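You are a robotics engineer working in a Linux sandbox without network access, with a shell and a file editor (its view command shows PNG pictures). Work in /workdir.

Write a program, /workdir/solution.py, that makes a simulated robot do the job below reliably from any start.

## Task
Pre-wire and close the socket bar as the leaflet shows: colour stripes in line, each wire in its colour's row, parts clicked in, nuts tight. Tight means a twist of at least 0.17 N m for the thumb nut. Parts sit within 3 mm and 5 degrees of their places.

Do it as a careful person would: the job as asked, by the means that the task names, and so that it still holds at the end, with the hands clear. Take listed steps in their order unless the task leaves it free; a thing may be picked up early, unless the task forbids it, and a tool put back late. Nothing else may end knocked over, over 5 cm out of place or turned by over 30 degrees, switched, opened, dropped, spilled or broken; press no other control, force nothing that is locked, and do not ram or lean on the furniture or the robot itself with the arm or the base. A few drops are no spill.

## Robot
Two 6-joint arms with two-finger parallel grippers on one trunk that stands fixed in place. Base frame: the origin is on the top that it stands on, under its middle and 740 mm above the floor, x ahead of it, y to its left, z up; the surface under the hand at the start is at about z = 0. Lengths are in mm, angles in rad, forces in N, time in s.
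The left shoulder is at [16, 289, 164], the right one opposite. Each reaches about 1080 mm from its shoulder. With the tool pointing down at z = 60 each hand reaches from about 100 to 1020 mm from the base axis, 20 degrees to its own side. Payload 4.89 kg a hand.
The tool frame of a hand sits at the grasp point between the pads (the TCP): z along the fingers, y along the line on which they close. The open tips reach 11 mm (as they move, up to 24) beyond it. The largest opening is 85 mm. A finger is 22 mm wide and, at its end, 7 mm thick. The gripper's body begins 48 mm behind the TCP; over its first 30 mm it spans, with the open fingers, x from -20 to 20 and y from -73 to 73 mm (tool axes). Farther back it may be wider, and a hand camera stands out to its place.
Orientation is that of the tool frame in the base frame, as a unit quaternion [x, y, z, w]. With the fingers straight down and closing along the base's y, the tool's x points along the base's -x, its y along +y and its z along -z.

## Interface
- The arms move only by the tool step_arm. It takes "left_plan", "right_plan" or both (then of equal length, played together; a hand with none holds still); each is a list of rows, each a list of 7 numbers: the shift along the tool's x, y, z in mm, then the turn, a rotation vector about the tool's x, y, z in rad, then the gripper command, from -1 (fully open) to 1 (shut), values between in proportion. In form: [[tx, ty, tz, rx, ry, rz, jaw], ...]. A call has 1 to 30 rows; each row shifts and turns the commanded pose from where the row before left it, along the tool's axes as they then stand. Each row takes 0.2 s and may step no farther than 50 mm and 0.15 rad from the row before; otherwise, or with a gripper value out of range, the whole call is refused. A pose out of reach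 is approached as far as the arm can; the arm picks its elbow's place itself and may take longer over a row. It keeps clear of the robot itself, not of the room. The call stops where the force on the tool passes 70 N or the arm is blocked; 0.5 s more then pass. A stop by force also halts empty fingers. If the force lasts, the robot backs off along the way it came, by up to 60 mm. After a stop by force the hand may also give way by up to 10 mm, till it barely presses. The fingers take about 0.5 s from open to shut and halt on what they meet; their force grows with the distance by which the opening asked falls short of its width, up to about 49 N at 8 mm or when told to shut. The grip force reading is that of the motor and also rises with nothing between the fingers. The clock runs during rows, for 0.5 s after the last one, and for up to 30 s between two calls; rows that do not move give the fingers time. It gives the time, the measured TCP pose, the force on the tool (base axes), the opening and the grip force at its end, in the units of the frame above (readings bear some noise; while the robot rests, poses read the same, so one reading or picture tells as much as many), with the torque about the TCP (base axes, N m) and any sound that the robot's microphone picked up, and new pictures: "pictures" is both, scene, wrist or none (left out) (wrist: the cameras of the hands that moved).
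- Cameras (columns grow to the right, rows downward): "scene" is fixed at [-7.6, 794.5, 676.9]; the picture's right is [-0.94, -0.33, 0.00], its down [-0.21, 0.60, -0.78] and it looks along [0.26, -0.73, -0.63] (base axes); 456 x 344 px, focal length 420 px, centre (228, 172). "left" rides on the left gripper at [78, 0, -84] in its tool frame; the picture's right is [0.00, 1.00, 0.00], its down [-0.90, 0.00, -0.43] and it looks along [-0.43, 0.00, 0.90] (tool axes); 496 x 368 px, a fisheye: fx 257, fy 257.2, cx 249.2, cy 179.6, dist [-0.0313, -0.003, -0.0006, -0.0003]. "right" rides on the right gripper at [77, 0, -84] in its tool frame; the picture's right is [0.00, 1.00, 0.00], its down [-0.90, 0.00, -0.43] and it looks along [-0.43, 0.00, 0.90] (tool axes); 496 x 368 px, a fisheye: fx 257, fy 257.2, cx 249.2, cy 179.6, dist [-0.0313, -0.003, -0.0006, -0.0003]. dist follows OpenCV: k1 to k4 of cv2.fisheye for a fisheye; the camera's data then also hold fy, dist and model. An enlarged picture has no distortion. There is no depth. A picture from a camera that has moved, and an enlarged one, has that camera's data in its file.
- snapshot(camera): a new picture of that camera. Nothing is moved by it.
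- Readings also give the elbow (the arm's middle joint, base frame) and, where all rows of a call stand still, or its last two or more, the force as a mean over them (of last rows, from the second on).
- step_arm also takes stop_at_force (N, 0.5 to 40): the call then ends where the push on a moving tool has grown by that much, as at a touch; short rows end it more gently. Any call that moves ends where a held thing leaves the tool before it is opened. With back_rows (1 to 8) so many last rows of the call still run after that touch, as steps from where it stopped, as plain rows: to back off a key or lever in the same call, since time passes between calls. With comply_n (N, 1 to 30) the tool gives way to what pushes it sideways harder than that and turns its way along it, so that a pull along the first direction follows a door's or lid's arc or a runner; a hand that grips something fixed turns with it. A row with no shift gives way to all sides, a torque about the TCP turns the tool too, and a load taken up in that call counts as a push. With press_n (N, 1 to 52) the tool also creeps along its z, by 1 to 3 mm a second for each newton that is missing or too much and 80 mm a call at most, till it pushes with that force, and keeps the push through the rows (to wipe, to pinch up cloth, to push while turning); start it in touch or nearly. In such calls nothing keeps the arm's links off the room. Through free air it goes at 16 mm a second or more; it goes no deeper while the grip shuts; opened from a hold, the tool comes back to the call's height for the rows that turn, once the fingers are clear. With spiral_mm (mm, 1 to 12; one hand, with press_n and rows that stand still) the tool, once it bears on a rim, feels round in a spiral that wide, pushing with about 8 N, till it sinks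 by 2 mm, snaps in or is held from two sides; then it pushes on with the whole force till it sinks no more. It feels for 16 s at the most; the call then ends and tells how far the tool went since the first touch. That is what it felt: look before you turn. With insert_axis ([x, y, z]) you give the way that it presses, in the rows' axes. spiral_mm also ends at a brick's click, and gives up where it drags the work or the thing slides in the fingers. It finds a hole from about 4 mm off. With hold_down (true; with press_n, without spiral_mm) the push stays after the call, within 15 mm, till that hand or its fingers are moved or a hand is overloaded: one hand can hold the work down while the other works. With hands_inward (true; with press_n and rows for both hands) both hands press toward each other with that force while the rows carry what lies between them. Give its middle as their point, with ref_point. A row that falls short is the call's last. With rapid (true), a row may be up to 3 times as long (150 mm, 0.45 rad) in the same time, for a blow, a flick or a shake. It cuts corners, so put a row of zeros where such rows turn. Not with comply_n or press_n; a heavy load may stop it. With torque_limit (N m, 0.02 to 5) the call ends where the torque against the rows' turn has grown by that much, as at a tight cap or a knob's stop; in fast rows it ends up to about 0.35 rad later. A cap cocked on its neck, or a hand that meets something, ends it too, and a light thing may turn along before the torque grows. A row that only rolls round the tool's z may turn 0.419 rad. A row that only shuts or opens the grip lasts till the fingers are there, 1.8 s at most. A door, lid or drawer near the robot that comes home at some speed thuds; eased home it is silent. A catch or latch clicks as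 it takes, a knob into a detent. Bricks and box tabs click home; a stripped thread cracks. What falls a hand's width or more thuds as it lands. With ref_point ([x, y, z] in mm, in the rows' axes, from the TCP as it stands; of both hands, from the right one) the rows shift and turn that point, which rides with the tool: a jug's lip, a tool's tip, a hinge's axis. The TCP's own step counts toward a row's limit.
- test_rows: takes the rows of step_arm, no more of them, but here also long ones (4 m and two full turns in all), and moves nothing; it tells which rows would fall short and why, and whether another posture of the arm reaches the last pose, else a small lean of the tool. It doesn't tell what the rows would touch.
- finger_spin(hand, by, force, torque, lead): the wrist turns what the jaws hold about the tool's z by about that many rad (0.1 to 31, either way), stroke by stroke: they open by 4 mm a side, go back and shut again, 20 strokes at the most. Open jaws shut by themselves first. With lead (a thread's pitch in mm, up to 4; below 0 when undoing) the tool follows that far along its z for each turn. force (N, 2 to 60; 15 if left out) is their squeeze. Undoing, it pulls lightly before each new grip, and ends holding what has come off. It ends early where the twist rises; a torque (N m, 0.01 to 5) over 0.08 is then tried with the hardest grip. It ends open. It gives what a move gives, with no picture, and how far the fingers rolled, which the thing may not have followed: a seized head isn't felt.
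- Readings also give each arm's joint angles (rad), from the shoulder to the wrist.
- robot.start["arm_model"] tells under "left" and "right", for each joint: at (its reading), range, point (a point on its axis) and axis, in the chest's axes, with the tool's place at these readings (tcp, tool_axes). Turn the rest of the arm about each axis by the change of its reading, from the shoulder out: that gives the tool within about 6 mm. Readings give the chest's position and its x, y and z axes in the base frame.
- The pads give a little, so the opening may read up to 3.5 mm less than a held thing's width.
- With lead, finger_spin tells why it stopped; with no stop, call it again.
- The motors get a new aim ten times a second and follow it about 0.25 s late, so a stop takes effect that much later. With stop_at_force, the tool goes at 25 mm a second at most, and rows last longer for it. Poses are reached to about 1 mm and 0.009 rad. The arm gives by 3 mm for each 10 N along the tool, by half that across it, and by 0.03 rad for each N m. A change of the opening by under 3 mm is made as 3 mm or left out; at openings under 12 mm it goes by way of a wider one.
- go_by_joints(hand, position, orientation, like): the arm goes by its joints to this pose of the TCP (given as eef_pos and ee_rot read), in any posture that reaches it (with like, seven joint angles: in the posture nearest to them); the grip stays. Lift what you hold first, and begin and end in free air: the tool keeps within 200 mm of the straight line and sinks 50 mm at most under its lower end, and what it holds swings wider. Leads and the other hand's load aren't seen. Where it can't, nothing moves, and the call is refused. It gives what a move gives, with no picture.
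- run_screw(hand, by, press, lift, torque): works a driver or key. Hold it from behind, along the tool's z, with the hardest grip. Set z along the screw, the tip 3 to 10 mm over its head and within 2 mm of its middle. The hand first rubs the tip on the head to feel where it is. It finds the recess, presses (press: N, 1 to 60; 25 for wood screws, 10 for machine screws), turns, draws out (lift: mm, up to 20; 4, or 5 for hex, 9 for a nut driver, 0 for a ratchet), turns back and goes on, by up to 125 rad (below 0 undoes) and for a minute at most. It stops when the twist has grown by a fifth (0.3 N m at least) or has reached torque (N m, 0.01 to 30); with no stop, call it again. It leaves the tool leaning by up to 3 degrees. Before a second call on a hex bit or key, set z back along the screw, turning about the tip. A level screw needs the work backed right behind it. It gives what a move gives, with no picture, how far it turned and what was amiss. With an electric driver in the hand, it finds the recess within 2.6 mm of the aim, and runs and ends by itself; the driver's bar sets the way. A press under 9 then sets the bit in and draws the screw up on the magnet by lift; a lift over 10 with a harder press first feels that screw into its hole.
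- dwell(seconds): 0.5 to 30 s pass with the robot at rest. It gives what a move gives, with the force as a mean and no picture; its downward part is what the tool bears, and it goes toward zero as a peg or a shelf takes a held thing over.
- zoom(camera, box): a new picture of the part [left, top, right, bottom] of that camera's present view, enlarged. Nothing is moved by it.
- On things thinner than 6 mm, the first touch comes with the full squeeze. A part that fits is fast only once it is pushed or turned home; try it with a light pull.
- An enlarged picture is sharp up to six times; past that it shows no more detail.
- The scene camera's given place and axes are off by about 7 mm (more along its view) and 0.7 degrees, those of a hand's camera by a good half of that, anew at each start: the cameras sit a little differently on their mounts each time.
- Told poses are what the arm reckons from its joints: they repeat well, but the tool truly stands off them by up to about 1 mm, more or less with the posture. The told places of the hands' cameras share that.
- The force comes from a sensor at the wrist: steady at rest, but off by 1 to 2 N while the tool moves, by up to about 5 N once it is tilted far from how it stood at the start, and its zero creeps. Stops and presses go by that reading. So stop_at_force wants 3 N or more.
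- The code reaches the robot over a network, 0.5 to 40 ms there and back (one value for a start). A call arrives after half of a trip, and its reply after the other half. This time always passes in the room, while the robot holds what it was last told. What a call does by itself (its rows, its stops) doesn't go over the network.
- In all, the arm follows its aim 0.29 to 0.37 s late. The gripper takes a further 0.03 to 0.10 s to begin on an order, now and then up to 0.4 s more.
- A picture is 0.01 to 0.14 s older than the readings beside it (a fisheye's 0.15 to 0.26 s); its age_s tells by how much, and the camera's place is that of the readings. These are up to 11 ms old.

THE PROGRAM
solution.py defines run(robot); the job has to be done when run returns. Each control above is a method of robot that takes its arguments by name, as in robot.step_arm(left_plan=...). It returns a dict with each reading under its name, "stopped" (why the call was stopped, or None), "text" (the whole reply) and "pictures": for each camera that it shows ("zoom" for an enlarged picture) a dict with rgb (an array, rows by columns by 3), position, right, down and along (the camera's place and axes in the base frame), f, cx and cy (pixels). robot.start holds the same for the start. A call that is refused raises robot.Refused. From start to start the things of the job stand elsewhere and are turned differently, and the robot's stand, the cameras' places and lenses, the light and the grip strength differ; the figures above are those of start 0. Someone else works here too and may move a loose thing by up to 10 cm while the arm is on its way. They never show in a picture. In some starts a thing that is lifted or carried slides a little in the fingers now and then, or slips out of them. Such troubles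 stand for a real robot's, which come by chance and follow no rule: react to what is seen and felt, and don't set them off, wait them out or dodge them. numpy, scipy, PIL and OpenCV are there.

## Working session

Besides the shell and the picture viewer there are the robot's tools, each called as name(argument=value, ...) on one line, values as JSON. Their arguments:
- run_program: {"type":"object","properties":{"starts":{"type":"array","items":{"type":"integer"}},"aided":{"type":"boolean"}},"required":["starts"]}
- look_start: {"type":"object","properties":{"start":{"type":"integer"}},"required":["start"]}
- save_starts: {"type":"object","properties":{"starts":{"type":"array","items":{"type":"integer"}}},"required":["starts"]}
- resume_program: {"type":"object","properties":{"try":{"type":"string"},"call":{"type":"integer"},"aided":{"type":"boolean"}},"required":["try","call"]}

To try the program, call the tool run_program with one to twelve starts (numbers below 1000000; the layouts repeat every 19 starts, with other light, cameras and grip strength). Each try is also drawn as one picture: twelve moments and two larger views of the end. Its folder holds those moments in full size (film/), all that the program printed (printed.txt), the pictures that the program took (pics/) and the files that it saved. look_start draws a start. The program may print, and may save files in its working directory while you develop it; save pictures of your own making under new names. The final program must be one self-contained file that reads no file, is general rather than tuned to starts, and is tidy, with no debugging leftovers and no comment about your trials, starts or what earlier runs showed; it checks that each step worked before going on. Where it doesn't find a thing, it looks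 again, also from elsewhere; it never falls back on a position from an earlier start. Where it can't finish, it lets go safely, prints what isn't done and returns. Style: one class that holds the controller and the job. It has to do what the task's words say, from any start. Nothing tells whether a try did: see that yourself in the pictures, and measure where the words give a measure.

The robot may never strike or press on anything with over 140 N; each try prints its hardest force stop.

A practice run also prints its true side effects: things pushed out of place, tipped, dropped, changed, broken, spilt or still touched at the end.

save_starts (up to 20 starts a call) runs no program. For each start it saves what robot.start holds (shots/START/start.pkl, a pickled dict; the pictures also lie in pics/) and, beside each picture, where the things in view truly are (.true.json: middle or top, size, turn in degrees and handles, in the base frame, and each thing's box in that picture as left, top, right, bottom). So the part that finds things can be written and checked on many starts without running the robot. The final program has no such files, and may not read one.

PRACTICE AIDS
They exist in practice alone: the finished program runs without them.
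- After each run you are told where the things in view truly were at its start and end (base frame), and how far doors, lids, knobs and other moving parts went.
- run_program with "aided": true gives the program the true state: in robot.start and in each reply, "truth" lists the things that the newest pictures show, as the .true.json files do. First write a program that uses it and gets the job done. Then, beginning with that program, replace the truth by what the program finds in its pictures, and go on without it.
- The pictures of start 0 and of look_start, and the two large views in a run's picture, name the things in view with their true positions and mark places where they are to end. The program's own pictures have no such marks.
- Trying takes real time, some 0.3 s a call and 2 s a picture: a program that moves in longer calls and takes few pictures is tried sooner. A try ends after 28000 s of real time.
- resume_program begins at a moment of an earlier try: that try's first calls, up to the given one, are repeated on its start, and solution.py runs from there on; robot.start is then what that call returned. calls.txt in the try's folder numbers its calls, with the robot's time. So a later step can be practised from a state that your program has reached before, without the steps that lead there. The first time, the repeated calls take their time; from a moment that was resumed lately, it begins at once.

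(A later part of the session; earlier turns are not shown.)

```bash
cd /workdir; sed 's/ step_a//' runs/013*/log.txt | cut -c1-200 | grep -v '^#.*g0.[0-9] *$' | tail -n 22; tail -2 runs/013*/calls.txt
```

```text
#20 44s r [200.8, 78.1, 103.8] y88.1 t0.2 F[0.1, 0.2, -0.6] o44.8 g48.8  
   held [ 0.33 -0.28 -0.71] yaw 0.38 tilt 0.37 1.0
#22 51s r [301.3, -6.7, 59.6] y-90.2 t0.6 F[0.5, 0.1, 0.0] o44.8 g48.8  
#23 52s r [301.2, -6.6, 59.6] y-90.2 t0.7 F[0.4, -0.3, -0.1] o44.8 g48.4  
   goal [300.26  -6.58  56.53] yaw 89.62 tilt 179.31
#24 54s r [301.4, -6.6, 43.9] y-90.2 t0.6 F[-5.6, -6.3, 32.6] o44.8 g49.1   heard: snap
#25 55s r [301.2, -6.6, 44.1] y-90.2 t0.4 F[0.1, 0.4, -1.1] o44.8 g49.2  
   placed [24.03 -0.83 13.84] yaw 0.29 tilt 0.82 1.0
   [324.78 246.49  34.08] yaw 139.86 tilt 0.66 1.0
#32 69s r [325.3, 247.3, 43.5] y140.0 t0.1 F[0.3, 0.0, 0.0] o45.2 g48.3  
#33 70s r [324.9, 246.9, 103.1] y140.0 t0.1 F[0.5, -0.5, -0.2] o45.2 g48.8  
   held [ 0.38  0.41 -0.88] yaw 0.26 tilt 1.09 1.0
#35 74s r [302.9, -53.5, 59.0] y90.2 t0.7 F[0.2, -0.3, 0.2] o45.2 g48.5  
   goal [300.99 -53.96  56.7 ] yaw -90.25 tilt 179.47
#36 77s r [301.9, -53.8, 44.3] y90.1 t0.3 F[-7.4, -5.7, 35.0] o45.2 g48.1   heard: snap
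#37 78s r [302.0, -53.8, 44.6] y90.0 t0.5 F[0.3, 0.3, -0.8] o45.2 g48.8  
   placed [-23.14  -0.68  13.64] yaw 0.27 tilt 0.89 1.0
   [206.51 388.32  25.63] yaw 32.98 tilt 1.00 1.0
#43 90s r [206.1, 388.1, 46.5] y-146.6 t0.2 F[0.2, -0.4, 0.4] o60.0 g0.1   right hand out of reach, approached as far as the arm can: row 24 (row 24: the arm would meet the robot's body; short by 11.0
#44 91s r [205.8, 388.8, 49.3] y-146.6 t0.5 F[-0.8, 1.3, 5.5] o0.0 g39.2  
#45 92s r [205.9, 388.1, 94.0] y-147.1 t0.2 F[0.2, -0.2, 0.4] o0.0 g39.1  stopped in row 3 (right hand): the held thing left the tool; the commanded pose is now the measured one
   held [-1.5   1.84 -1.94] yaw 2.55 tilt 6.26 0.3072916666666667
45 92.2 s step_arm
46 92.2 s zoom
```

```bash
cd /workdir && ls -la . src dev runs && cat mk
```

```text
.:
total 64
drwxr-xr-x  8 agent agent  4096 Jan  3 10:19 .
drwxr-xr-x 22 root  root   4096 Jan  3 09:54 ..
drwxr-xr-x  2 agent agent  4096 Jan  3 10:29 dev
-rwxr-xr-x  1 agent agent   142 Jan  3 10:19 mk
drwxr-xr-x  2 agent agent  4096 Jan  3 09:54 pics
drwxr-xr-x 13 agent agent  4096 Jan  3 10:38 runs
drwxr-xr-x 41 agent agent  4096 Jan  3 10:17 shots
-rw-r--r--  1 agent agent 20611 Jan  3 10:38 solution.py
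drwxr-xr-x  2 agent agent  4096 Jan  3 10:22 src
drwxr-xr-x  3 agent agent  4096 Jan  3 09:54 start0

dev:
total 5940
drwxr-xr-x 2 agent agent    4096 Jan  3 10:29 .
drwxr-xr-x 8 agent agent    4096 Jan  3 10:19 ..
-rw-r--r-- 1 agent agent  785623 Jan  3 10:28 a.png
-rw-r--r-- 1 agent agent    1746 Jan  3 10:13 ba.py
-rw-r--r-- 1 agent agent    2673 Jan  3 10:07 base.py
-rw-r--r-- 1 agent agent     276 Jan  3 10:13 cal_left.pkl
-rw-r--r-- 1 agent agent     276 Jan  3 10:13 cal_right.pkl
-rw-r--r-- 1 agent agent    2424 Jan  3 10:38 dbg.py
-rw-r--r-- 1 agent agent 3334121 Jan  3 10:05 m1.png
-rw-r--r-- 1 agent agent 1892553 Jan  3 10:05 m2.png
-rw-r--r-- 1 agent agent    1647 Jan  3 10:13 meas.py
-rw-r--r-- 1 agent agent     791 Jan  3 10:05 mont.py
-rw-r--r-- 1 agent agent     898 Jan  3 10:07 sheet.py
-rw-r--r-- 1 agent agent     753 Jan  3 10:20 sv.py
-rw-r--r-- 1 agent agent    1644 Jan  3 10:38 t1.py
-rw-r--r-- 1 agent agent    1436 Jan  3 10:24 t2.py
-rw-r--r-- 1 agent agent     802 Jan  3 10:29 t3.py
-rw-r--r-- 1 agent agent     462 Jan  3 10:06 truth.py
-rw-r--r-- 1 agent agent     706 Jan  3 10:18 vis.py

runs:
total 52
drwxr-xr-x 13 agent agent 4096 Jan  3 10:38 .
drwxr-xr-x  8 agent agent 4096 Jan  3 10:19 ..
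drwxr-xr-x  3 agent agent 4096 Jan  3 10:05 002_start1
drwxr-xr-x  4 agent agent 4096 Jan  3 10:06 003_start8
drwxr-xr-x  4 agent agent 4096 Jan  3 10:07 004_start0
drwxr-xr-x  4 agent agent 4096 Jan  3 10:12 005_start0
drwxr-xr-x  4 agent agent 4096 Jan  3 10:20 007_start0
drwxr-xr-x  4 agent agent 4096 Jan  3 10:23 008_start5
drwxr-xr-x  4 agent agent 4096 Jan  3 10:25 009_start18
drwxr-xr-x  4 agent agent 4096 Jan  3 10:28 010_start0
drwxr-xr-x  4 agent agent 4096 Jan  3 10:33 011_start18
drwxr-xr-x  4 agent agent 4096 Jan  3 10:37 012_start0
drwxr-xr-x  4 agent agent 4096 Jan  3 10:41 013_start0

src:
total 28
drwxr-xr-x 2 agent agent  4096 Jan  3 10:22 .
drwxr-xr-x 8 agent agent  4096 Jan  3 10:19 ..
-rw-r--r-- 1 agent agent 10131 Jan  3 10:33 a_geom.py
-rw-r--r-- 1 agent agent  6412 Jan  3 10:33 b_ctrl.py
#!/bin/bash
cd /workdir; cat src/[a-y]_*.py dev/dbg.py dev/$1.py > solution.py; python3 -c "import ast;ast.parse(open('solution.py').read())"
```

```bash
cd /workdir && cat src/a_geom.py
```

```text
"""Assembles the socket bar: modules, link wires, tail wires, back cover, cable bush, thumb nuts.

Lengths are in mm and poses are 4x4 matrices. Every part has its x axis along the bar, toward the
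end with the colour patches, and its z axis up; the red row then lies at +y.
"""
import cv2
import numpy as np
from scipy.optimize import least_squares
from scipy.spatial.transform import Rotation

HANDS = ("left", "right")
OTHER = {"left": "right", "right": "left"}
SIDE = {"left": -1, "right": 1}
WRIST_OFFSET = 134.0
CLEAR_HEIGHT = 150.0
STIFFNESS = 3.0
ROWS = {"red": 15.0, "green": 0.0, "blue": -15.0}
MAT_TOP = 8.0
PLATE_TOP = 20.0
PATCH_X = 105.5
WINDOWS_X = (71.25, 23.75, -23.75, -71.25)
STUD_X = 122.0
STUD_HEIGHT = 51.5
MODULE_HEIGHT = 26.0
HOLE_X = 11.875
WIRE_RADIUS = 1.8


# ---------------------------------------------------------------- geometry

def pose(position=(0, 0, 0), rotvec=(0, 0, 0)):
    result = np.eye(4)
    result[:3, :3] = Rotation.from_rotvec(rotvec).as_matrix()
    result[:3, 3] = position
    return result


def shift(x=0.0, y=0.0, z=0.0):
    return pose((x, y, z))


def upright(position, yaw):
    return pose(position, (0, 0, yaw))


def pointing_down(position, yaw=0.0, pitch=0.0):
    """Tool pose with the fingers down; its camera stands behind it, as seen along yaw."""
    return upright(position, yaw) @ pose(rotvec=(0, np.pi + pitch, 0))


def transform(frame, points):
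    return np.asarray(points, float) @ frame[:3, :3].T + frame[:3, 3]


def rotvec_of(frame):
    return Rotation.from_matrix(frame[:3, :3]).as_rotvec()


def yaw_of(frame):
    return np.arctan2(frame[1, 0], frame[0, 0])


def tilt_of(frame):
    return np.arccos(np.clip(frame[2, 2], -1, 1))


def wrap(angle):
    return (angle + np.pi) % (2 * np.pi) - np.pi


def unit(vectors):
    return vectors / np.linalg.norm(vectors, axis=-1, keepdims=True)


def tip_reach(opening):
    """How far the finger tips stand beyond the TCP."""
    return np.sqrt(57.0 ** 2 - (opening / 2 - 6.2) ** 2) - 33.0


inv = np.linalg.inv


# ---------------------------------------------------------------- cameras

def camera_pose(picture):
    result = shift(*picture["position"])
    axes = np.column_stack([picture["right"], picture["down"], picture["along"]])
    result[:3, :3] = Rotation.from_matrix(axes).as_matrix()
    return result


def project(view, points):
    """Pixels of base points in a view, a picture with its true camera pose under 'pose'."""
    x, y, z = np.moveaxis(transform(inv(view["pose"]), points), -1, 0)
    if view.get("model") == "fisheye":
        radius = np.hypot(x, y) + 1e-9
        angle = np.arctan2(radius, z)
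        bent = angle * (1 + sum(k * angle ** (2 * i + 2) for i, k in enumerate(view["dist"])))
        x, y = x * bent / radius, y * bent / radius
    else:
        x, y = x / np.maximum(z, 1), y / np.maximum(z, 1)
    return np.stack([view["cx"] - 0.5 + view["f"] * x,
                     view["cy"] - 0.5 + view.get("fy", view["f"]) * y], -1)


def sample(image, pixels):
    pixels = pixels.astype(np.float32)
    return cv2.remap(image, pixels[..., 0], pixels[..., 1], cv2.INTER_LINEAR)


def inside(view, pixels, margin=2):
    size = np.array(view["rgb"].shape[1::-1])
    return np.all((pixels > margin) & (pixels < size - 1 - margin), -1)


def rectify(view, plane, half_size, cell):
    """The view laid flat on a plane's xy, with the plane coordinates of every cell."""
    xs, ys = (np.arange(-half, half + cell / 2, cell) for half in half_size)
    grid = np.stack(np.meshgrid(xs, ys, [0.0]), -1)[:, :, 0]
    return sample(view["rgb"], project(view, transform(plane, grid))).astype(np.float32), grid


def colour_strength(image, colour):
    red, green, blue = np.moveaxis(np.log(image.astype(np.float32) + 12), -1, 0)
    if colour == "red":
        return (red - np.maximum(green, blue)) / 0.38
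    if colour == "blue":
        return np.minimum((blue - red) / 0.62, (blue - green) / 0.18)
    return np.minimum((green - red) / 0.55, (green - blue) / 0.12)


def blobs(mask, grid, smallest, largest):
    """The cells, in plane coordinates, of every patch of the mask whose area is within limits."""
    count, labels, stats, _ = cv2.connectedComponentsWithStats(mask.astype(np.uint8))
    area = stats[:, cv2.CC_STAT_AREA] * (grid[0, 1, 0] - grid[0, 0, 0]) ** 2
    return [grid[labels == i] for i in range(1, count) if smallest <= area[i] <= largest]


# ---------------------------------------------------------------- outlines and their fit
# An outline is an array of rows: a point, the edge's direction there, and a signed radius that is
# zero for a sharp edge and otherwise stands for one flank of a round rod.

def line(start, end, radius=0.0, gap=1.0):
    start, end = np.array(start, float), np.array(end, float)
    count = max(2, int(np.linalg.norm(end - start) / gap))
    points = np.linspace(start, end, count)
    flanks = (radius, -radius) if radius else (0.0,)
    return np.vstack([np.c_[points, np.tile([*unit(end - start), r], (count, 1))] for r in flanks])


def circle(x, y, z, radius, count=16):
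    angle = np.arange(count) * 2 * np.pi / count
    cos, sin, zero = np.cos(angle), np.sin(angle), np.zeros(count)
    return np.c_[x + radius * cos, y + radius * sin, zero + z, -sin, cos, zero, zero]


def rectangle(x, y, z, length, width, corner=1.5, gap=1.0):
    a, b = length / 2, width / 2
    return np.vstack([line((x - a + corner, y + s * b, z), (x + a - corner, y + s * b, z), gap=gap)
                      for s in (1, -1)] +
                     [line((x + s * a, y - b + corner, z), (x + s * a, y + b - corner, z), gap=gap)
                      for s in (1, -1)])


def outline_points(view, outline, frame):
    points = transform(frame, outline[:, :3])
    along = outline[:, 3:6] @ frame[:3, :3].T
    across = unit(np.cross(along, points - view["pose"][:3, 3]))
    return points + across * outline[:, 6:], along, across


def find_edges(view, outline, frame, reach):
    """For each outline point: the nearby edge's pixel, its normal in pixels a mm, and its worth."""
    points, along, across = outline_points(view, outline, frame)
    pixels = project(view, points)
    tangent = unit(project(view, points + 0.1 * along) - pixels)
    normal = tangent[:, ::-1] * (1, -1)
    normal *= np.abs(np.sum((project(view, points + across) - pixels) * normal, 1, keepdims=True))
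    scale = np.median(np.linalg.norm(normal, axis=1))
    step = 0.7 / scale
    offsets = np.arange(-int(reach / step) - 3, int(reach / step) + 4) * step
    if "smooth" not in view:
        view["smooth"] = cv2.GaussianBlur(np.sqrt(view["rgb"].astype(np.float32) + 8), (0, 0), 1.0)
    profile = sample(view["smooth"], pixels[:, None] + offsets[:, None] * normal[:, None])
    slope = np.linalg.norm(profile[:, 2:] - profile[:, :-2], axis=2)
    offsets = offsets[1:-1]
    peaks = (slope[:, 1:-1] >= slope[:, :-2]) & (slope[:, 1:-1] > slope[:, 2:])
    merit = np.sqrt(slope[:, 1:-1]) * peaks * np.exp(-0.7 * (offsets[1:-1] / reach) ** 2)
    best, index = merit.argmax(1) + 1, np.arange(len(points))
    before, peak, after = slope[index, best - 1], slope[index, best], slope[index, best + 1]
    found = offsets[best] + step * 0.5 * (after - before) / (2 * peak - before - after + 1e-6)
    worth = np.clip(peak / 0.5, 0, 1) * (peak > 0.1) * (merit.max(1) > 0)
    worth *= inside(view, pixels, reach * scale + 2)
    return pixels + np.clip(found, -2 * reach, 2 * reach)[:, None] * normal, normal, worth


def edge_errors(view, outline, frame, edges):
    pixels, normal, _ = edges
    miss = project(view, outline_points(view, outline, frame)[0]) - pixels
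    return np.sum(miss * normal, 1) / np.sum(normal ** 2, 1)


FREE = (20, 20, 20, 0.5, 0.5, 0.5)
FLAT = (20, 20, 0.001, 1e-5, 1e-5, 0.5)
LEVEL = (20, 20, 20, 1e-5, 1e-5, 0.5)


def fit(views, outline, guess, slack=FREE, reaches=(2.0, 1.0, 0.5)):
    """Pose near guess at which the outline lies on the views' edges, and the share that does.

    slack tells how far the pose may well differ from guess, along and about guess's own axes.
    """
    slack, change = np.array(slack, float), np.zeros(6)

    def placed(values):
        return guess @ pose(*(values * slack).reshape(2, 3))

    for reach in reaches:
        edges = [find_edges(view, outline, placed(change), reach) for view in views]
        for width in (reach / 2, reach / 5):
            weights = [e[2] / np.hypot(1, edge_errors(v, outline, placed(change), e) / width)
                       for v, e in zip(views, edges)] if width < reach / 2 else [e[2] for e in edges]

            def errors(values):
                return np.concatenate([edge_errors(v, outline, placed(values), e) * w
                                       for v, e, w in zip(views, edges, weights)] + [0.3 * values])

            change = least_squares(errors, change, loss="cauchy", f_scale=width, max_nfev=8,
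                                   x_scale="jac").x
    matched = [(np.abs(edge_errors(v, outline, placed(change), e)) < 0.3) & (e[2] > 0)
               for v, e in zip(views, edges)]
    return placed(change), float(np.mean(matched))


PATCHES = np.vstack([rectangle(PATCH_X, y, 0, 14, 9) for y in ROWS.values()])
MODULE = np.vstack([rectangle(0, y, 0, 15, 7) for y in ROWS.values()] +
                   [circle(x, y, 0, 3.05) for y in ROWS.values() for x in (HOLE_X, -HOLE_X)])


def find_stripes(view, plane, half_size, cell):
    """Poses on a plane of every red, green and blue triple of stripes or patches."""
    image, grid = rectify(view, plane, half_size, cell)
    reds, blues = ([cells.mean(0) for cells in blobs(colour_strength(image, c) > 1, grid, 30, 260)]
                   for c in ("red", "blue"))
    found = []
    for red in reds:
        for blue in blues:
            middle, across = (red + blue) / 2, red - blue
            between = sample(view["rgb"], project(view, transform(plane, [[middle]])))
            if 22 < np.linalg.norm(across) < 38 and colour_strength(between, "green").item() > 0.5:
                found.append(plane @ upright(middle, np.arctan2(-across[0], across[1])))
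    return found
```

```bash
cd /workdir && cat src/b_ctrl.py dev/dbg.py dev/t1.py
```

```text
class Failed(Exception):
    """A step could not be done."""


class SocketBarJob:
    def __init__(self, robot):
        self.robot = robot
        self.state = robot.start
        self.aim = {hand: self.tool(hand) for hand in HANDS}
        self.opening = {hand: self.state[f"{hand}_opening"] for hand in HANDS}
        self.lens = {hand: robot.start["pictures"][hand] for hand in HANDS}
        self.told_mount = {h: inv(self.tool(h)) @ camera_pose(self.lens[h]) for h in HANDS}
        self.mount = dict(self.told_mount)
        self.base = {h: np.array(robot.start["arm_model"][h]["point"][0][:2]) for h in HANDS}
        self.tucked = None

    # ------------------------------------------------------------ motion

    def tool(self, hand):
        turn = Rotation.from_quat(self.state[f"{hand}_ee_rot"]).as_rotvec()
        return pose(self.state[f"{hand}_eef_pos"], turn)

    def force(self, hand):
        return np.array(self.state[f"{hand}_ft_force"])

    def rows(self, hand, path, step=45.0, turn=0.14):
        """Rows that lead the commanded pose straight through the poses of path."""
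        jaw = float(np.clip(1 - self.opening[hand] / 42.5, -1, 1))
        rows, here = [], self.aim[hand]
        for goal in path:
            way, spin = goal[:3, 3] - here[:3, 3], rotvec_of(inv(here) @ goal)
            count = int(max(np.linalg.norm(way) / step, np.linalg.norm(spin) / turn)) + 1
            for i in range(count):
                axes = (here @ pose(rotvec=spin * i / count))[:3, :3]
                rows.append([*(way @ axes / count).tolist(), *(spin / count).tolist(), jaw])
            here = goal
        return rows

    def move(self, hand, *path, opening=None, step=45.0, turn=0.14, rest=0, **options):
        """Runs through path and returns why the arm was stopped, or None."""
        if opening is not None:
            self.opening[hand] = opening
        path = path or (self.aim[hand],)
        rows = self.rows(hand, [*path] + [path[-1]] * rest, step, turn)
        for first in range(0, len(rows), 30):
            self.state = self.robot.step_arm(**{f"{hand}_plan": rows[first:first + 30]}, **options)
            if self.state["stopped"]:
                break
        self.aim[hand] = path[-1]
        if self.state["stopped"] or "press_n" in options or "out of reach" in self.state["text"]:
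            self.aim[hand] = self.tool(hand) @ shift(z=self.load(hand) / STIFFNESS)
        return self.state["stopped"]

    def settle(self, hand, goal, within=0.35):
        """Closes the last gap between the measured pose and goal, in free air."""
        for _ in range(4):
            miss = inv(goal) @ self.tool(hand)
            if np.linalg.norm(miss[:3, 3]) < within and np.linalg.norm(rotvec_of(miss)) < 0.005:
                break
            self.aim[hand] = self.aim[hand] @ pose(0.8 * miss[:3, 3], 0.8 * rotvec_of(miss))
            self.move(hand, goal, rest=1)

    def load(self, hand):
        """The force with which the tool pushes along its fingers."""
        return float(-self.force(hand) @ self.tool(hand)[:3, 2])

    def bearing(self, hand, position):
        """Direction in which the arm points with its tool at a position."""
        x, y = position[:2] - self.base[hand]
        return np.arctan2(y, x) - SIDE[hand] * np.arcsin(min(1, WRIST_OFFSET / np.hypot(x, y)))

    def route(self, hand, start, goal, height):
        """Poses from start to goal by way of a safe height, within the turn of the wrist."""
        ends = []
        for end in (start, goal):
            out = end[:2, 3] - self.base[hand]
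            place = self.base[hand] + unit(out) * np.clip(np.linalg.norm(out), 245, 840)
            bearing = self.bearing(hand, place)
            yaw = np.arctan2(-end[0, 1], end[1, 1])
            lean = rotvec_of(inv(pointing_down((0, 0, 0), yaw)) @ end)
            ends.append(np.r_[place, max(height, end[2, 3]), bearing + wrap(yaw - bearing), lean])
        path = []
        for values in np.linspace(*ends, 5):
            out = values[:2] - self.base[hand]
            values[:2] = self.base[hand] + unit(out) * max(np.linalg.norm(out), 245)
            path.append(pointing_down(values[:3], values[3]) @ pose(rotvec=values[4:]))
        return path + [goal]

    def swing(self, hand, bearing):
        """Turns the folded arm about its base."""
        here = self.bearing(hand, self.aim[hand][:3, 3])
        folded = pointing_down((220, WRIST_OFFSET * SIDE[hand], 350))
        path = [upright((*self.base[hand], 0), b) @ folded for b in np.linspace(here, bearing, 6)]
        self.move(hand, *self.route(hand, self.aim[hand], path[0], 350), *path[1:])

    def take_over(self, hand):
        """Tucks the other arm away behind the bench and brings this one out."""
        other = OTHER[hand]
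        if self.tucked != other:
            self.swing(other, 1.5 * SIDE[other])
            if self.tucked == hand:
                self.swing(hand, -0.1 * SIDE[hand])
            self.tucked = other

    def travel(self, hand, goal, *then, height=CLEAR_HEIGHT, **options):
        path = self.route(hand, self.aim[hand], goal, height) + list(then)
        return self.move(hand, *path, **options)

    # ------------------------------------------------------------ pictures

    def view_of(self, hand, picture):
        tool = camera_pose(picture) @ inv(self.told_mount[hand])
        return {**picture, "tool": tool, "pose": tool @ self.mount[hand]}

    def snapshot(self, hand):
        return self.view_of(hand, self.robot.snapshot(camera=hand)["pictures"][hand])

    def zoom(self, hand, point, radius):
        """An enlarged view of a ball around a point."""
        lens = {**self.lens[hand], "pose": self.tool(hand) @ self.mount[hand]}
        size = np.array(lens["rgb"].shape[1::-1])
        half = np.clip(lens["f"] * radius / np.linalg.norm(point - lens["pose"][:3, 3]), 20, 170)
        middle = np.clip(project(lens, point), half, size - half)
        box = [int(round(v)) for v in (*(middle - half), *(middle + half))]
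        return self.view_of(hand, self.robot.zoom(camera=hand, box=box)["pictures"]["zoom"])

    def viewpoint(self, hand, point, distance, yaw=0.0, pitch=0.0):
        """Tool pose at which the camera looks straight at a point."""
        tool = pointing_down((0, 0, 0), yaw, pitch)
        return shift(*(point - transform(tool @ self.mount[hand], (0, 0, distance)))) @ tool

import pickle, time, sys, traceback
np.set_printoptions(precision=2,suppress=True,linewidth=170)
def desc(T): return f"{T[:3,3]} yaw {np.degrees(yaw_of(T)):.2f} tilt {np.degrees(tilt_of(T)):.2f}"
class Spy:
    """logs every call to log.txt"""
    def __init__(s,robot):
        s._r=robot; s.start=robot.start; s.Refused=robot.Refused; s.n=0; s.log=open('log.txt','w',buffering=1)
    def __getattr__(s,name):
        f=getattr(s._r,name)
        def call(**k):
            r=f(**k); s.n+=1
            if name in('zoom','snapshot','test_rows'): return r
            hs=[h for h in HANDS if h+'_plan' in k or k.get('hand')==h] or HANDS
            known=('time','chest','head','left_','right_','left joints','right joints','stopped','pictures')
            extra=[l for l in r['text'].split('\n') if not l.startswith(known)]
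            opts={a:b for a,b in k.items() if not a.endswith('_plan') and a!='hand'}
            for h in hs:
                q=Rotation.from_quat(r[h+'_ee_rot']).as_matrix()
                print(f"#{s.n} {r['time']:.0f}s {name[:6]} {h[0]} {r[h+'_eef_pos']} y{np.degrees(np.arctan2(-q[1,0],-q[0,0])):.1f} t{np.degrees(np.arccos(min(1,-q[2,2]))):.1f} F{r[h+'_ft_force']} o{r[h+'_opening']} g{r[h+'_grip_force']}",opts or '',r['stopped'] or '',*extra,file=s.log)
            return r
        return call
class Dbg(SocketBarJob):
    def say(s,*a): print('  ',*[desc(x) if isinstance(x,np.ndarray) and x.shape==(4,4) else x for x in a],file=s.robot.log)
    def view_of(s,hand,picture):
        v=super().view_of(hand,picture)
        d=dict(v); d['rgb']=cv2.imencode('.png',v['rgb'])[1]; d['hand']=hand; d['mount']=s.mount[hand]
        pickle.dump(d,open(f'v{s.robot.n:04d}.pkl','wb')); return v
    def oldcal(s):
        for h,x in dict(left=[-9.5963,-3.943,1.6217,-0.0026,0.0088,-0.0003],right=[2.5736,-0.4576,-0.6469,0.0008,0.0021,-0.0086]).items():
            M=s.told_mount[h].copy(); M[:3,3]+=x[:3]; M[:3,:3]=Rotation.from_rotvec(x[3:]).as_matrix()@M[:3,:3]; s.mount[h]=M
    def save(s):
        d={k:v for k,v in s.__dict__.items() if k!='robot'}
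        pickle.dump(d,open(f'state{s.robot.n:04d}.pkl','wb')); s.say('saved',s.robot.n)
    @classmethod
    def restore(cls,robot,run,n):
        import glob
        s=cls.__new__(cls); s.__dict__.update(pickle.load(open(glob.glob(f'/workdir/runs/{run:03d}_*/state{n:04d}.pkl')[0],'rb')))
        s.robot=Spy(robot); s.robot.n=n; return s
def run(robot):
  j=Dbg(Spy(robot)); j.oldcal(); h='right'
  try:
    j.swing('right',0.1)
    j.take_over(h)
    j.travel(h,j.viewpoint(h,np.array([300,-30,20]),200),rest=2)
    bar=upright((300.5,-29.9,20.2),np.pi/2)
    for n,(c,wx) in enumerate(zip([(216,264,34),(199,77,34),(324,246,34),(206,388,26)],WINDOWS_X)):
        c=np.array(c,float)
        j.travel(h,j.viewpoint(h,c,220,1.2,0.),opening=58,rest=2)
        v=j.zoom(h,c,45)
        T,q=fit([v],MODULE,find_stripes(v,shift(*c),(40,40),.5)[0],reaches=(2,1.5,1,.5)); j.say(T,q)
        yaw=yaw_of(T); k=0 if abs(wrap(yaw-1.2))<np.pi/2 else np.pi
        if n==3: k+=np.pi
        gz=tip_reach(45)-12
        G=pointing_down(T[:3,3]+(0,0,gz),yaw+k)
        j.travel(h,shift(z=40)@G,G,rest=1)
        j.move(h,opening=0)
        j.move(h,shift(z=60)@G,rest=1)
        held=inv(G)@T; g=j.tool(h)@held
        v=j.zoom(h,g[:3,3],32); T2,q=fit([v],MODULE,g); held2=inv(v['tool'])@T2; j.say('held',inv(held)@held2,q)
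        if q<.7: return
        goal=bar@shift(wx,0,MODULE_HEIGHT)@inv(held2)
        j.travel(h,shift(z=70)@goal,shift(z=3)@goal,rest=2)
        j.say('goal',goal)
        for dz in (-24,):
            j.move(h,shift(z=dz)@goal,step=3)
        j.move(h,shift(z=-11)@goal)
        j.move(h,opening=60)
        j.move(h,shift(z=60)@j.aim[h],rest=2)
        v=j.zoom(h,transform(bar,(wx,0,16)),45)
        T,q=fit([v],MODULE,find_stripes(v,bar@shift(wx,0,16),(24,24),.5)[0]); j.say('placed',inv(bar)@T,q)
    h='left'; j.take_over(h)
    j.travel(h,j.viewpoint(h,np.array([280,-232,30]),170),opening=38,rest=2)
    j.save()
  except Exception: j.say(traceback.format_exc())
```

```bash
cd /workdir && cat runs/013_start0/log.txt; cat runs/013_start0/calls.txt | tail -30; ls runs/013_start0; cat dev/sv.py dev/sheet.py dev/vis.py dev/truth.py dev/meas.py dev/ba.py
```

```text
#1 4s step_a r [265.7, -264.2, 349.4] y6.0 t0.3 F[0.4, 0.4, 0.2] o85.2 g0.2  
#2 9s step_a l [-58.1, 192.3, 349.4] y-85.9 t0.3 F[0.8, -0.3, 0.0] o85.2 g0.0  
#3 12s step_a r [293.8, -30.6, 116.2] y0.1 t0.1 F[0.2, 0.1, 0.1] o85.2 g0.1  
#4 16s step_a r [211.9, 249.2, 147.8] y68.5 t0.2 F[0.3, -0.2, 0.1] o58.0 g0.1  
   [216.46 264.03  34.57] yaw -156.79 tilt 1.22 0.953125
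#6 19s step_a r [217.1, 263.7, 43.5] y23.2 t0.1 F[0.2, 0.6, 0.2] o58.0 g0.1  
#7 20s step_a r [217.0, 263.8, 43.8] y23.2 t0.1 F[0.2, -0.1, 0.3] o44.8 g48.7  
#8 22s step_a r [216.9, 263.7, 103.5] y23.2 t0.1 F[0.0, 0.0, -0.8] o44.8 g48.8  
   held [ 0.07 -0.43 -0.95] yaw 0.41 tilt 0.42 0.9635416666666666
#10 27s step_a r [300.2, 40.7, 59.1] y-90.3 t0.7 F[0.1, -0.2, 0.1] o44.8 g48.0  
   goal [300.01  41.16  56.77] yaw 89.60 tilt 179.18
#11 30s step_a r [300.8, 41.5, 44.8] y-90.3 t0.3 F[-5.6, -6.0, 31.4] o44.8 g48.5   heard: snap
#12 31s step_a r [300.7, 41.4, 45.2] y-90.3 t0.5 F[0.2, 0.4, -0.5] o44.8 g48.9  
#13 32s step_a r [300.8, 41.4, 45.3] y-90.3 t0.8 F[0.3, 0.1, 0.0] o60.0 g0.0  
#14 33s step_a r [301.0, 41.6, 105.4] y-90.3 t0.8 F[0.1, 0.4, -0.3] o60.0 g0.0  
   placed [71.86 -0.64 14.5 ] yaw 0.12 tilt 0.91 0.9947916666666666
#16 39s step_a r [194.8, 62.8, 147.9] y68.7 t0.1 F[-0.2, 0.1, 0.0] o60.0 g0.1  
   [199.72  77.73  33.92] yaw -91.75 tilt 0.83 1.0
#18 41s step_a r [201.1, 77.9, 43.5] y88.2 t0.3 F[0.4, -0.7, 0.5] o60.0 g0.1  
#19 43s step_a r [201.0, 78.0, 43.7] y88.1 t0.2 F[0.6, -0.6, 0.3] o44.8 g48.2  
#20 44s step_a r [200.8, 78.1, 103.8] y88.1 t0.2 F[0.1, 0.2, -0.6] o44.8 g48.8  
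   held [ 0.33 -0.28 -0.71] yaw 0.38 tilt 0.37 1.0
#22 51s step_a r [301.3, -6.7, 59.6] y-90.2 t0.6 F[0.5, 0.1, 0.0] o44.8 g48.8  
#23 52s step_a r [301.2, -6.6, 59.6] y-90.2 t0.7 F[0.4, -0.3, -0.1] o44.8 g48.4  
   goal [300.26  -6.58  56.53] yaw 89.62 tilt 179.31
#24 54s step_a r [301.4, -6.6, 43.9] y-90.2 t0.6 F[-5.6, -6.3, 32.6] o44.8 g49.1   heard: snap
#25 55s step_a r [301.2, -6.6, 44.1] y-90.2 t0.4 F[0.1, 0.4, -1.1] o44.8 g49.2  
#26 56s step_a r [301.1, -6.6, 45.1] y-90.2 t0.8 F[0.4, 0.2, 0.2] o60.0 g0.1  
#27 58s step_a r [301.2, -6.7, 105.2] y-90.2 t0.8 F[0.6, -0.3, -0.7] o60.0 g0.1  
   placed [24.03 -0.83 13.84] yaw 0.29 tilt 0.82 1.0
#29 63s step_a r [319.3, 231.6, 148.0] y68.8 t0.0 F[0.2, 0.0, 0.1] o60.0 g0.2  
   [324.78 246.49  34.08] yaw 139.86 tilt 0.66 1.0
#31 68s step_a r [325.2, 247.3, 43.0] y140.0 t0.2 F[0.2, 0.2, 0.3] o60.0 g0.0  
#32 69s step_a r [325.3, 247.3, 43.5] y140.0 t0.1 F[0.3, 0.0, 0.0] o45.2 g48.3  
#33 70s step_a r [324.9, 246.9, 103.1] y140.0 t0.1 F[0.5, -0.5, -0.2] o45.2 g48.8  
   held [ 0.38  0.41 -0.88] yaw 0.26 tilt 1.09 1.0
#35 74s step_a r [302.9, -53.5, 59.0] y90.2 t0.7 F[0.2, -0.3, 0.2] o45.2 g48.5  
   goal [300.99 -53.96  56.7 ] yaw -90.25 tilt 179.47
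#36 77s step_a r [301.9, -53.8, 44.3] y90.1 t0.3 F[-7.4, -5.7, 35.0] o45.2 g48.1   heard: snap
#37 78s step_a r [302.0, -53.8, 44.6] y90.0 t0.5 F[0.3, 0.3, -0.8] o45.2 g48.8  
#38 79s step_a r [301.8, -53.4, 45.6] y90.0 t0.5 F[0.4, -0.3, 0.1] o60.0 g0.0  
#39 80s step_a r [301.8, -53.6, 105.1] y90.0 t0.5 F[0.4, -0.6, -0.5] o60.0 g0.1  
   placed [-23.14  -0.68  13.64] yaw 0.27 tilt 0.89 1.0
#41 84s step_a r [200.1, 373.5, 140.5] y68.9 t0.3 F[0.4, -0.3, 0.6] o60.0 g0.0  
   [206.51 388.32  25.63] yaw 32.98 tilt 1.00 1.0
#43 90s step_a r [206.1, 388.1, 46.5] y-146.6 t0.2 F[0.2, -0.4, 0.4] o60.0 g0.1   right hand out of reach, approached as far as the arm can: row 24 (row 24: the arm would meet the robot's body; short by 11.0 mm and 0.0 rad)
#44 91s step_a r [205.8, 388.8, 49.3] y-146.6 t0.5 F[-0.8, 1.3, 5.5] o0.0 g39.2  
#45 92s step_a r [205.9, 388.1, 94.0] y-147.1 t0.2 F[0.2, -0.2, 0.4] o0.0 g39.1  stopped in row 3 (right hand): the held thing left the tool; the commanded pose is now the measured one
   held [-1.5   1.84 -1.94] yaw 2.55 tilt 6.26 0.3072916666666667
17 38.7 s zoom
18 41.2 s step_arm
19 42.9 s step_arm
20 44.2 s step_arm
21 44.2 s zoom
22 50.9 s step_arm
23 51.8 s step_arm
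24 54.4 s step_arm
25 55.3 s step_arm
26 56.4 s step_arm
27 57.8 s step_arm
28 57.8 s zoom
29 63.4 s step_arm
30 63.4 s zoom
31 67.5 s step_arm
32 69.2 s step_arm
33 70.4 s step_arm
34 70.4 s zoom
35 74.2 s step_arm
36 76.8 s step_arm
37 77.7 s step_arm
38 78.7 s step_arm
39 80.2 s step_arm
40 80.2 s zoom
41 84.1 s step_arm
42 84.1 s zoom
43 89.7 s step_arm
44 91.3 s step_arm
45 92.2 s step_arm
46 92.2 s zoom
calls.txt
film
film.png
log.txt
pics
printed.txt
solution.py
v0005.pkl
v0009.pkl
v0015.pkl
v0017.pkl
v0021.pkl
v0028.pkl
v0030.pkl
v0034.pkl
v0040.pkl
v0042.pkl
v0046.pkl
import sys; sys.path.insert(0,'dev')
from vis import *
import glob
def L(run,n):
    d=glob.glob(f'runs/{int(run):03d}_*')[0]
    v=pickle.load(open(f'{d}/v{int(n):04d}.pkl','rb')); v['rgb']=cv2.imdecode(v['rgb'],1); return v
def nums(run): return sorted(int(f[-8:-4]) for f in glob.glob(f'runs/{int(run):03d}_*/v[0-9]*.pkl'))
def lab(v,t):
    im=v['rgb'][:,:,::-1].copy() if isinstance(v,dict) else v; cv2.putText(im,str(t),(4,22),0,.8,(255,0,255),2); return im
if __name__=='__main__':
    run,cols,scale=sys.argv[1],int(sys.argv[2]),float(sys.argv[3]); ns=[]
    for a in sys.argv[4:] or ['0-9999']:
        lo,hi=(a.split('-')*2)[:2]; ns+=[n for n in nums(run) if int(lo)<=n<=int(hi)]
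    sheet([lab(L(run,n),n) for n in ns],cols=cols,scale=scale)
import sys,pickle,cv2,numpy as np,os
def load(f):
    if f.endswith('.pkl'):
        d=pickle.load(open(f,'rb')); p=d[0] if isinstance(d,tuple) else d
        return p['rgb'][:,:,::-1].copy()
    return cv2.imread(f)
def sheet(fs,out='dev/a.png',cols=3,scale=1.3):
    ims=[]
    for f in fs:
        im=load(f) if isinstance(f,str) else f
        im=cv2.resize(im,None,fx=scale,fy=scale,interpolation=cv2.INTER_CUBIC)
        if isinstance(f,str): cv2.putText(im,os.path.basename(f)[:-4],(4,16),0,0.55,(255,0,255),2)
        ims.append(im)
    H=max(i.shape[0] for i in ims);W=max(i.shape[1] for i in ims)
    rows=(len(ims)+cols-1)//cols
    o=np.zeros((H*rows,W*cols,3),np.uint8)
    for k,i in enumerate(ims): o[k//cols*H:k//cols*H+i.shape[0],k%cols*W:k%cols*W+i.shape[1]]=i
    cv2.imwrite(out,o)
if __name__=='__main__':
    sheet(sys.argv[3:],cols=int(sys.argv[1]),scale=float(sys.argv[2]))
import sys,pickle; sys.path.insert(0,'dev'); sys.path.insert(0,'src')
from a_geom import *
from sheet import sheet
np.set_printoptions(precision=2,suppress=True,linewidth=170)
def oldview(f,h):
    import meas
    q=meas.load(f,h); q['pose']=camera_pose(q); q['cx']+=.5; q['cy']+=.5; return q
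def draw(v,outline,T,s=2,col=(255,0,255),im=None):
    if im is None: im=cv2.resize(v['rgb'][:,:,::-1],None,fx=s,fy=s,interpolation=cv2.INTER_CUBIC)
    for u in project(v,outline_points(v,outline,T)[0]):
        if np.all(np.abs(u)<5000): cv2.circle(im,(int((u[0]+.5)*s),int((u[1]+.5)*s)),1,col,-1)
    return im
def desc(T): return f"{T[:3,3]} yaw {np.degrees(yaw_of(T)):.2f} tilt {np.degrees(tilt_of(T)):.2f}"
import json
for i in range(19):
    T={}
    for c in ['scene','left','right']:
        for t in json.load(open(f'shots/{i}/pics/000_{c}.true.json'))['things']:
            T[(t['name'],tuple(t['centre']))]=t
    print(i)
    for k,t in T.items():
        if 'link' in k[0] and 'green' not in k[0]: continue
        print('   ',t['name'],t['centre'],t['size'],t['yaw'],t['tilt'],{a:b for a,b in t.items() if a not in('name','centre','size','yaw','tilt','box')})
import sys; sys.path.insert(0,'dev')
from base import *
from sheet import sheet
def load(f,h):
    p,(t,R),_=pickle.load(open(f,'rb')); x=pickle.load(open(f'dev/cal_{h}.pkl','rb'))
    q=dict(p); D=R@Rot.from_rotvec(x[3:6]).as_matrix()@R.T
    q['position']=p['position']+R@x[:3]
    for k in('right','down','along'): q[k]=D@p[k]
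    return q
def ray(p,uv):
    d=p['right']*(uv[0]-p['cx'])/p['f']+p['down']*(uv[1]-p['cy'])/p['f']+p['along']; return d/np.linalg.norm(d)
def at(p,uv,z):
    d=ray(p,uv); return p['position']+d*(z-p['position'][2])/d[2]
def tri(*obs):
    A=np.zeros((3,3));b=np.zeros(3)
    for p,uv in obs:
        d=ray(p,uv); M=np.eye(3)-np.outer(d,d); A+=M;b+=M@p['position']
    return np.linalg.solve(A,b)
def grid(p,c,z,w=80,h=80,res=.125):
    im=ortho(p,c,z,w,h,res)[:,:,::-1].copy()
    for x in range(int(c[0]-h/2)//5*5,int(c[0]+h/2)+5,5):
        r=int(round((c[0]+h/2-x)/res)); 
        for y in range(int(c[1]-w/2)//5*5,int(c[1]+w/2)+5,5):
            k=int(round((c[1]+w/2-y)/res)); cv2.drawMarker(im,(k,r),(255,0,255),0,5 if x%10 or y%10 else 9)
            if y%10==0: cv2.putText(im,str(y),(k-12,12),0,.4,(0,255,255))
        if x%10==0: cv2.putText(im,str(x),(0,r+4),0,.4,(0,255,255))
    return im
if __name__=='__main__':
    a='runs/004_start0/'; b='runs/005_start0/'
    sheet([grid(load(b+'left01_z0.pkl','left'),[300,70],20.3),grid(load(a+'L_frame_z1.pkl','left'),[300,10],20.3),grid(load(b+'leftfar_z0.pkl','left'),[300,-140],20.3),
      grid(load(a+'L_mod2_z0.pkl','left'),[324,246],34.3),grid(load(a+'L_cov_z0.pkl','left'),[462,120],49.3),grid(load(a+'R_rack2_z0.pkl','right'),[280,-286],37)],scale=1)
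import sys; sys.path.insert(0,'dev')
from base import *
from scipy.optimize import least_squares
import glob
def blobs(p):
    im=p['rgb'].astype(np.float32); out={}
    R,G,Bl=im[...,0],im[...,1],im[...,2]
    for n,m in dict(r=(R-np.maximum(G,Bl))/(R+1),g=(G-np.maximum(R,Bl))/(G+1)*2.8,b=(Bl-np.maximum(G,R))/(Bl+1)*1.6).items():
        mask=((m>0.36)&(im.max(2)>70)).astype(np.uint8)
        N,L,st,c=cv2.connectedComponentsWithStats(mask)
        cand=[i for i in range(1,N) if st[i,4]>600]
        if not cand: continue
        i=min(cand,key=lambda i:np.hypot(*(c[i]-248)))
        out[n]=c[i]
    return out
for h in ('left','right'):
    V=[]
    for f in sorted(glob.glob(f'runs/005_start0/{h}[0-9]*_z0.pkl')):
        p,(t,R),_=pickle.load(open(f,'rb'))
        b=blobs(p)
        if len(b)==3: V.append((p,t,R,b,f))
    p,t,R,_,_=V[0]
    print('mount',R.T@(p['position']-t),R.T@p['right'],R.T@p['along'],p['f'],p['cx'],p['cy'])
    def fix(p,R,x):
        q=dict(p); D=R@Rot.from_rotvec(x[3:6]).as_matrix()@R.T
        q['position']=p['position']+R@x[:3]
        for k in('right','down','along'): q[k]=D@p[k]
        q['f']=p['f']*(1+x[6]*0)
        return q
    def res(x):
        r=[]
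        for p,t,R,b,f in V:
            q=fix(p,R,x)
            for i,n in enumerate('rgb'):
                X=x[7+3*i:10+3*i]
                r+=list((proj(q,X)[0]-b[n])/p['f']*np.linalg.norm(X-p['position']))
        return np.array(r)
    s=least_squares(res,np.r_[np.zeros(7),286,77,22,300,77,22,314,77,22],loss='cauchy',f_scale=.2)
    np.set_printoptions(precision=4,suppress=True,linewidth=150)
    print(h,s.x[:7],'\n',s.x[7:].reshape(3,3)); print(np.round(res(s.x).reshape(-1,6),2))
    pickle.dump(s.x,open(f'dev/cal_{h}.pkl','wb'))
```

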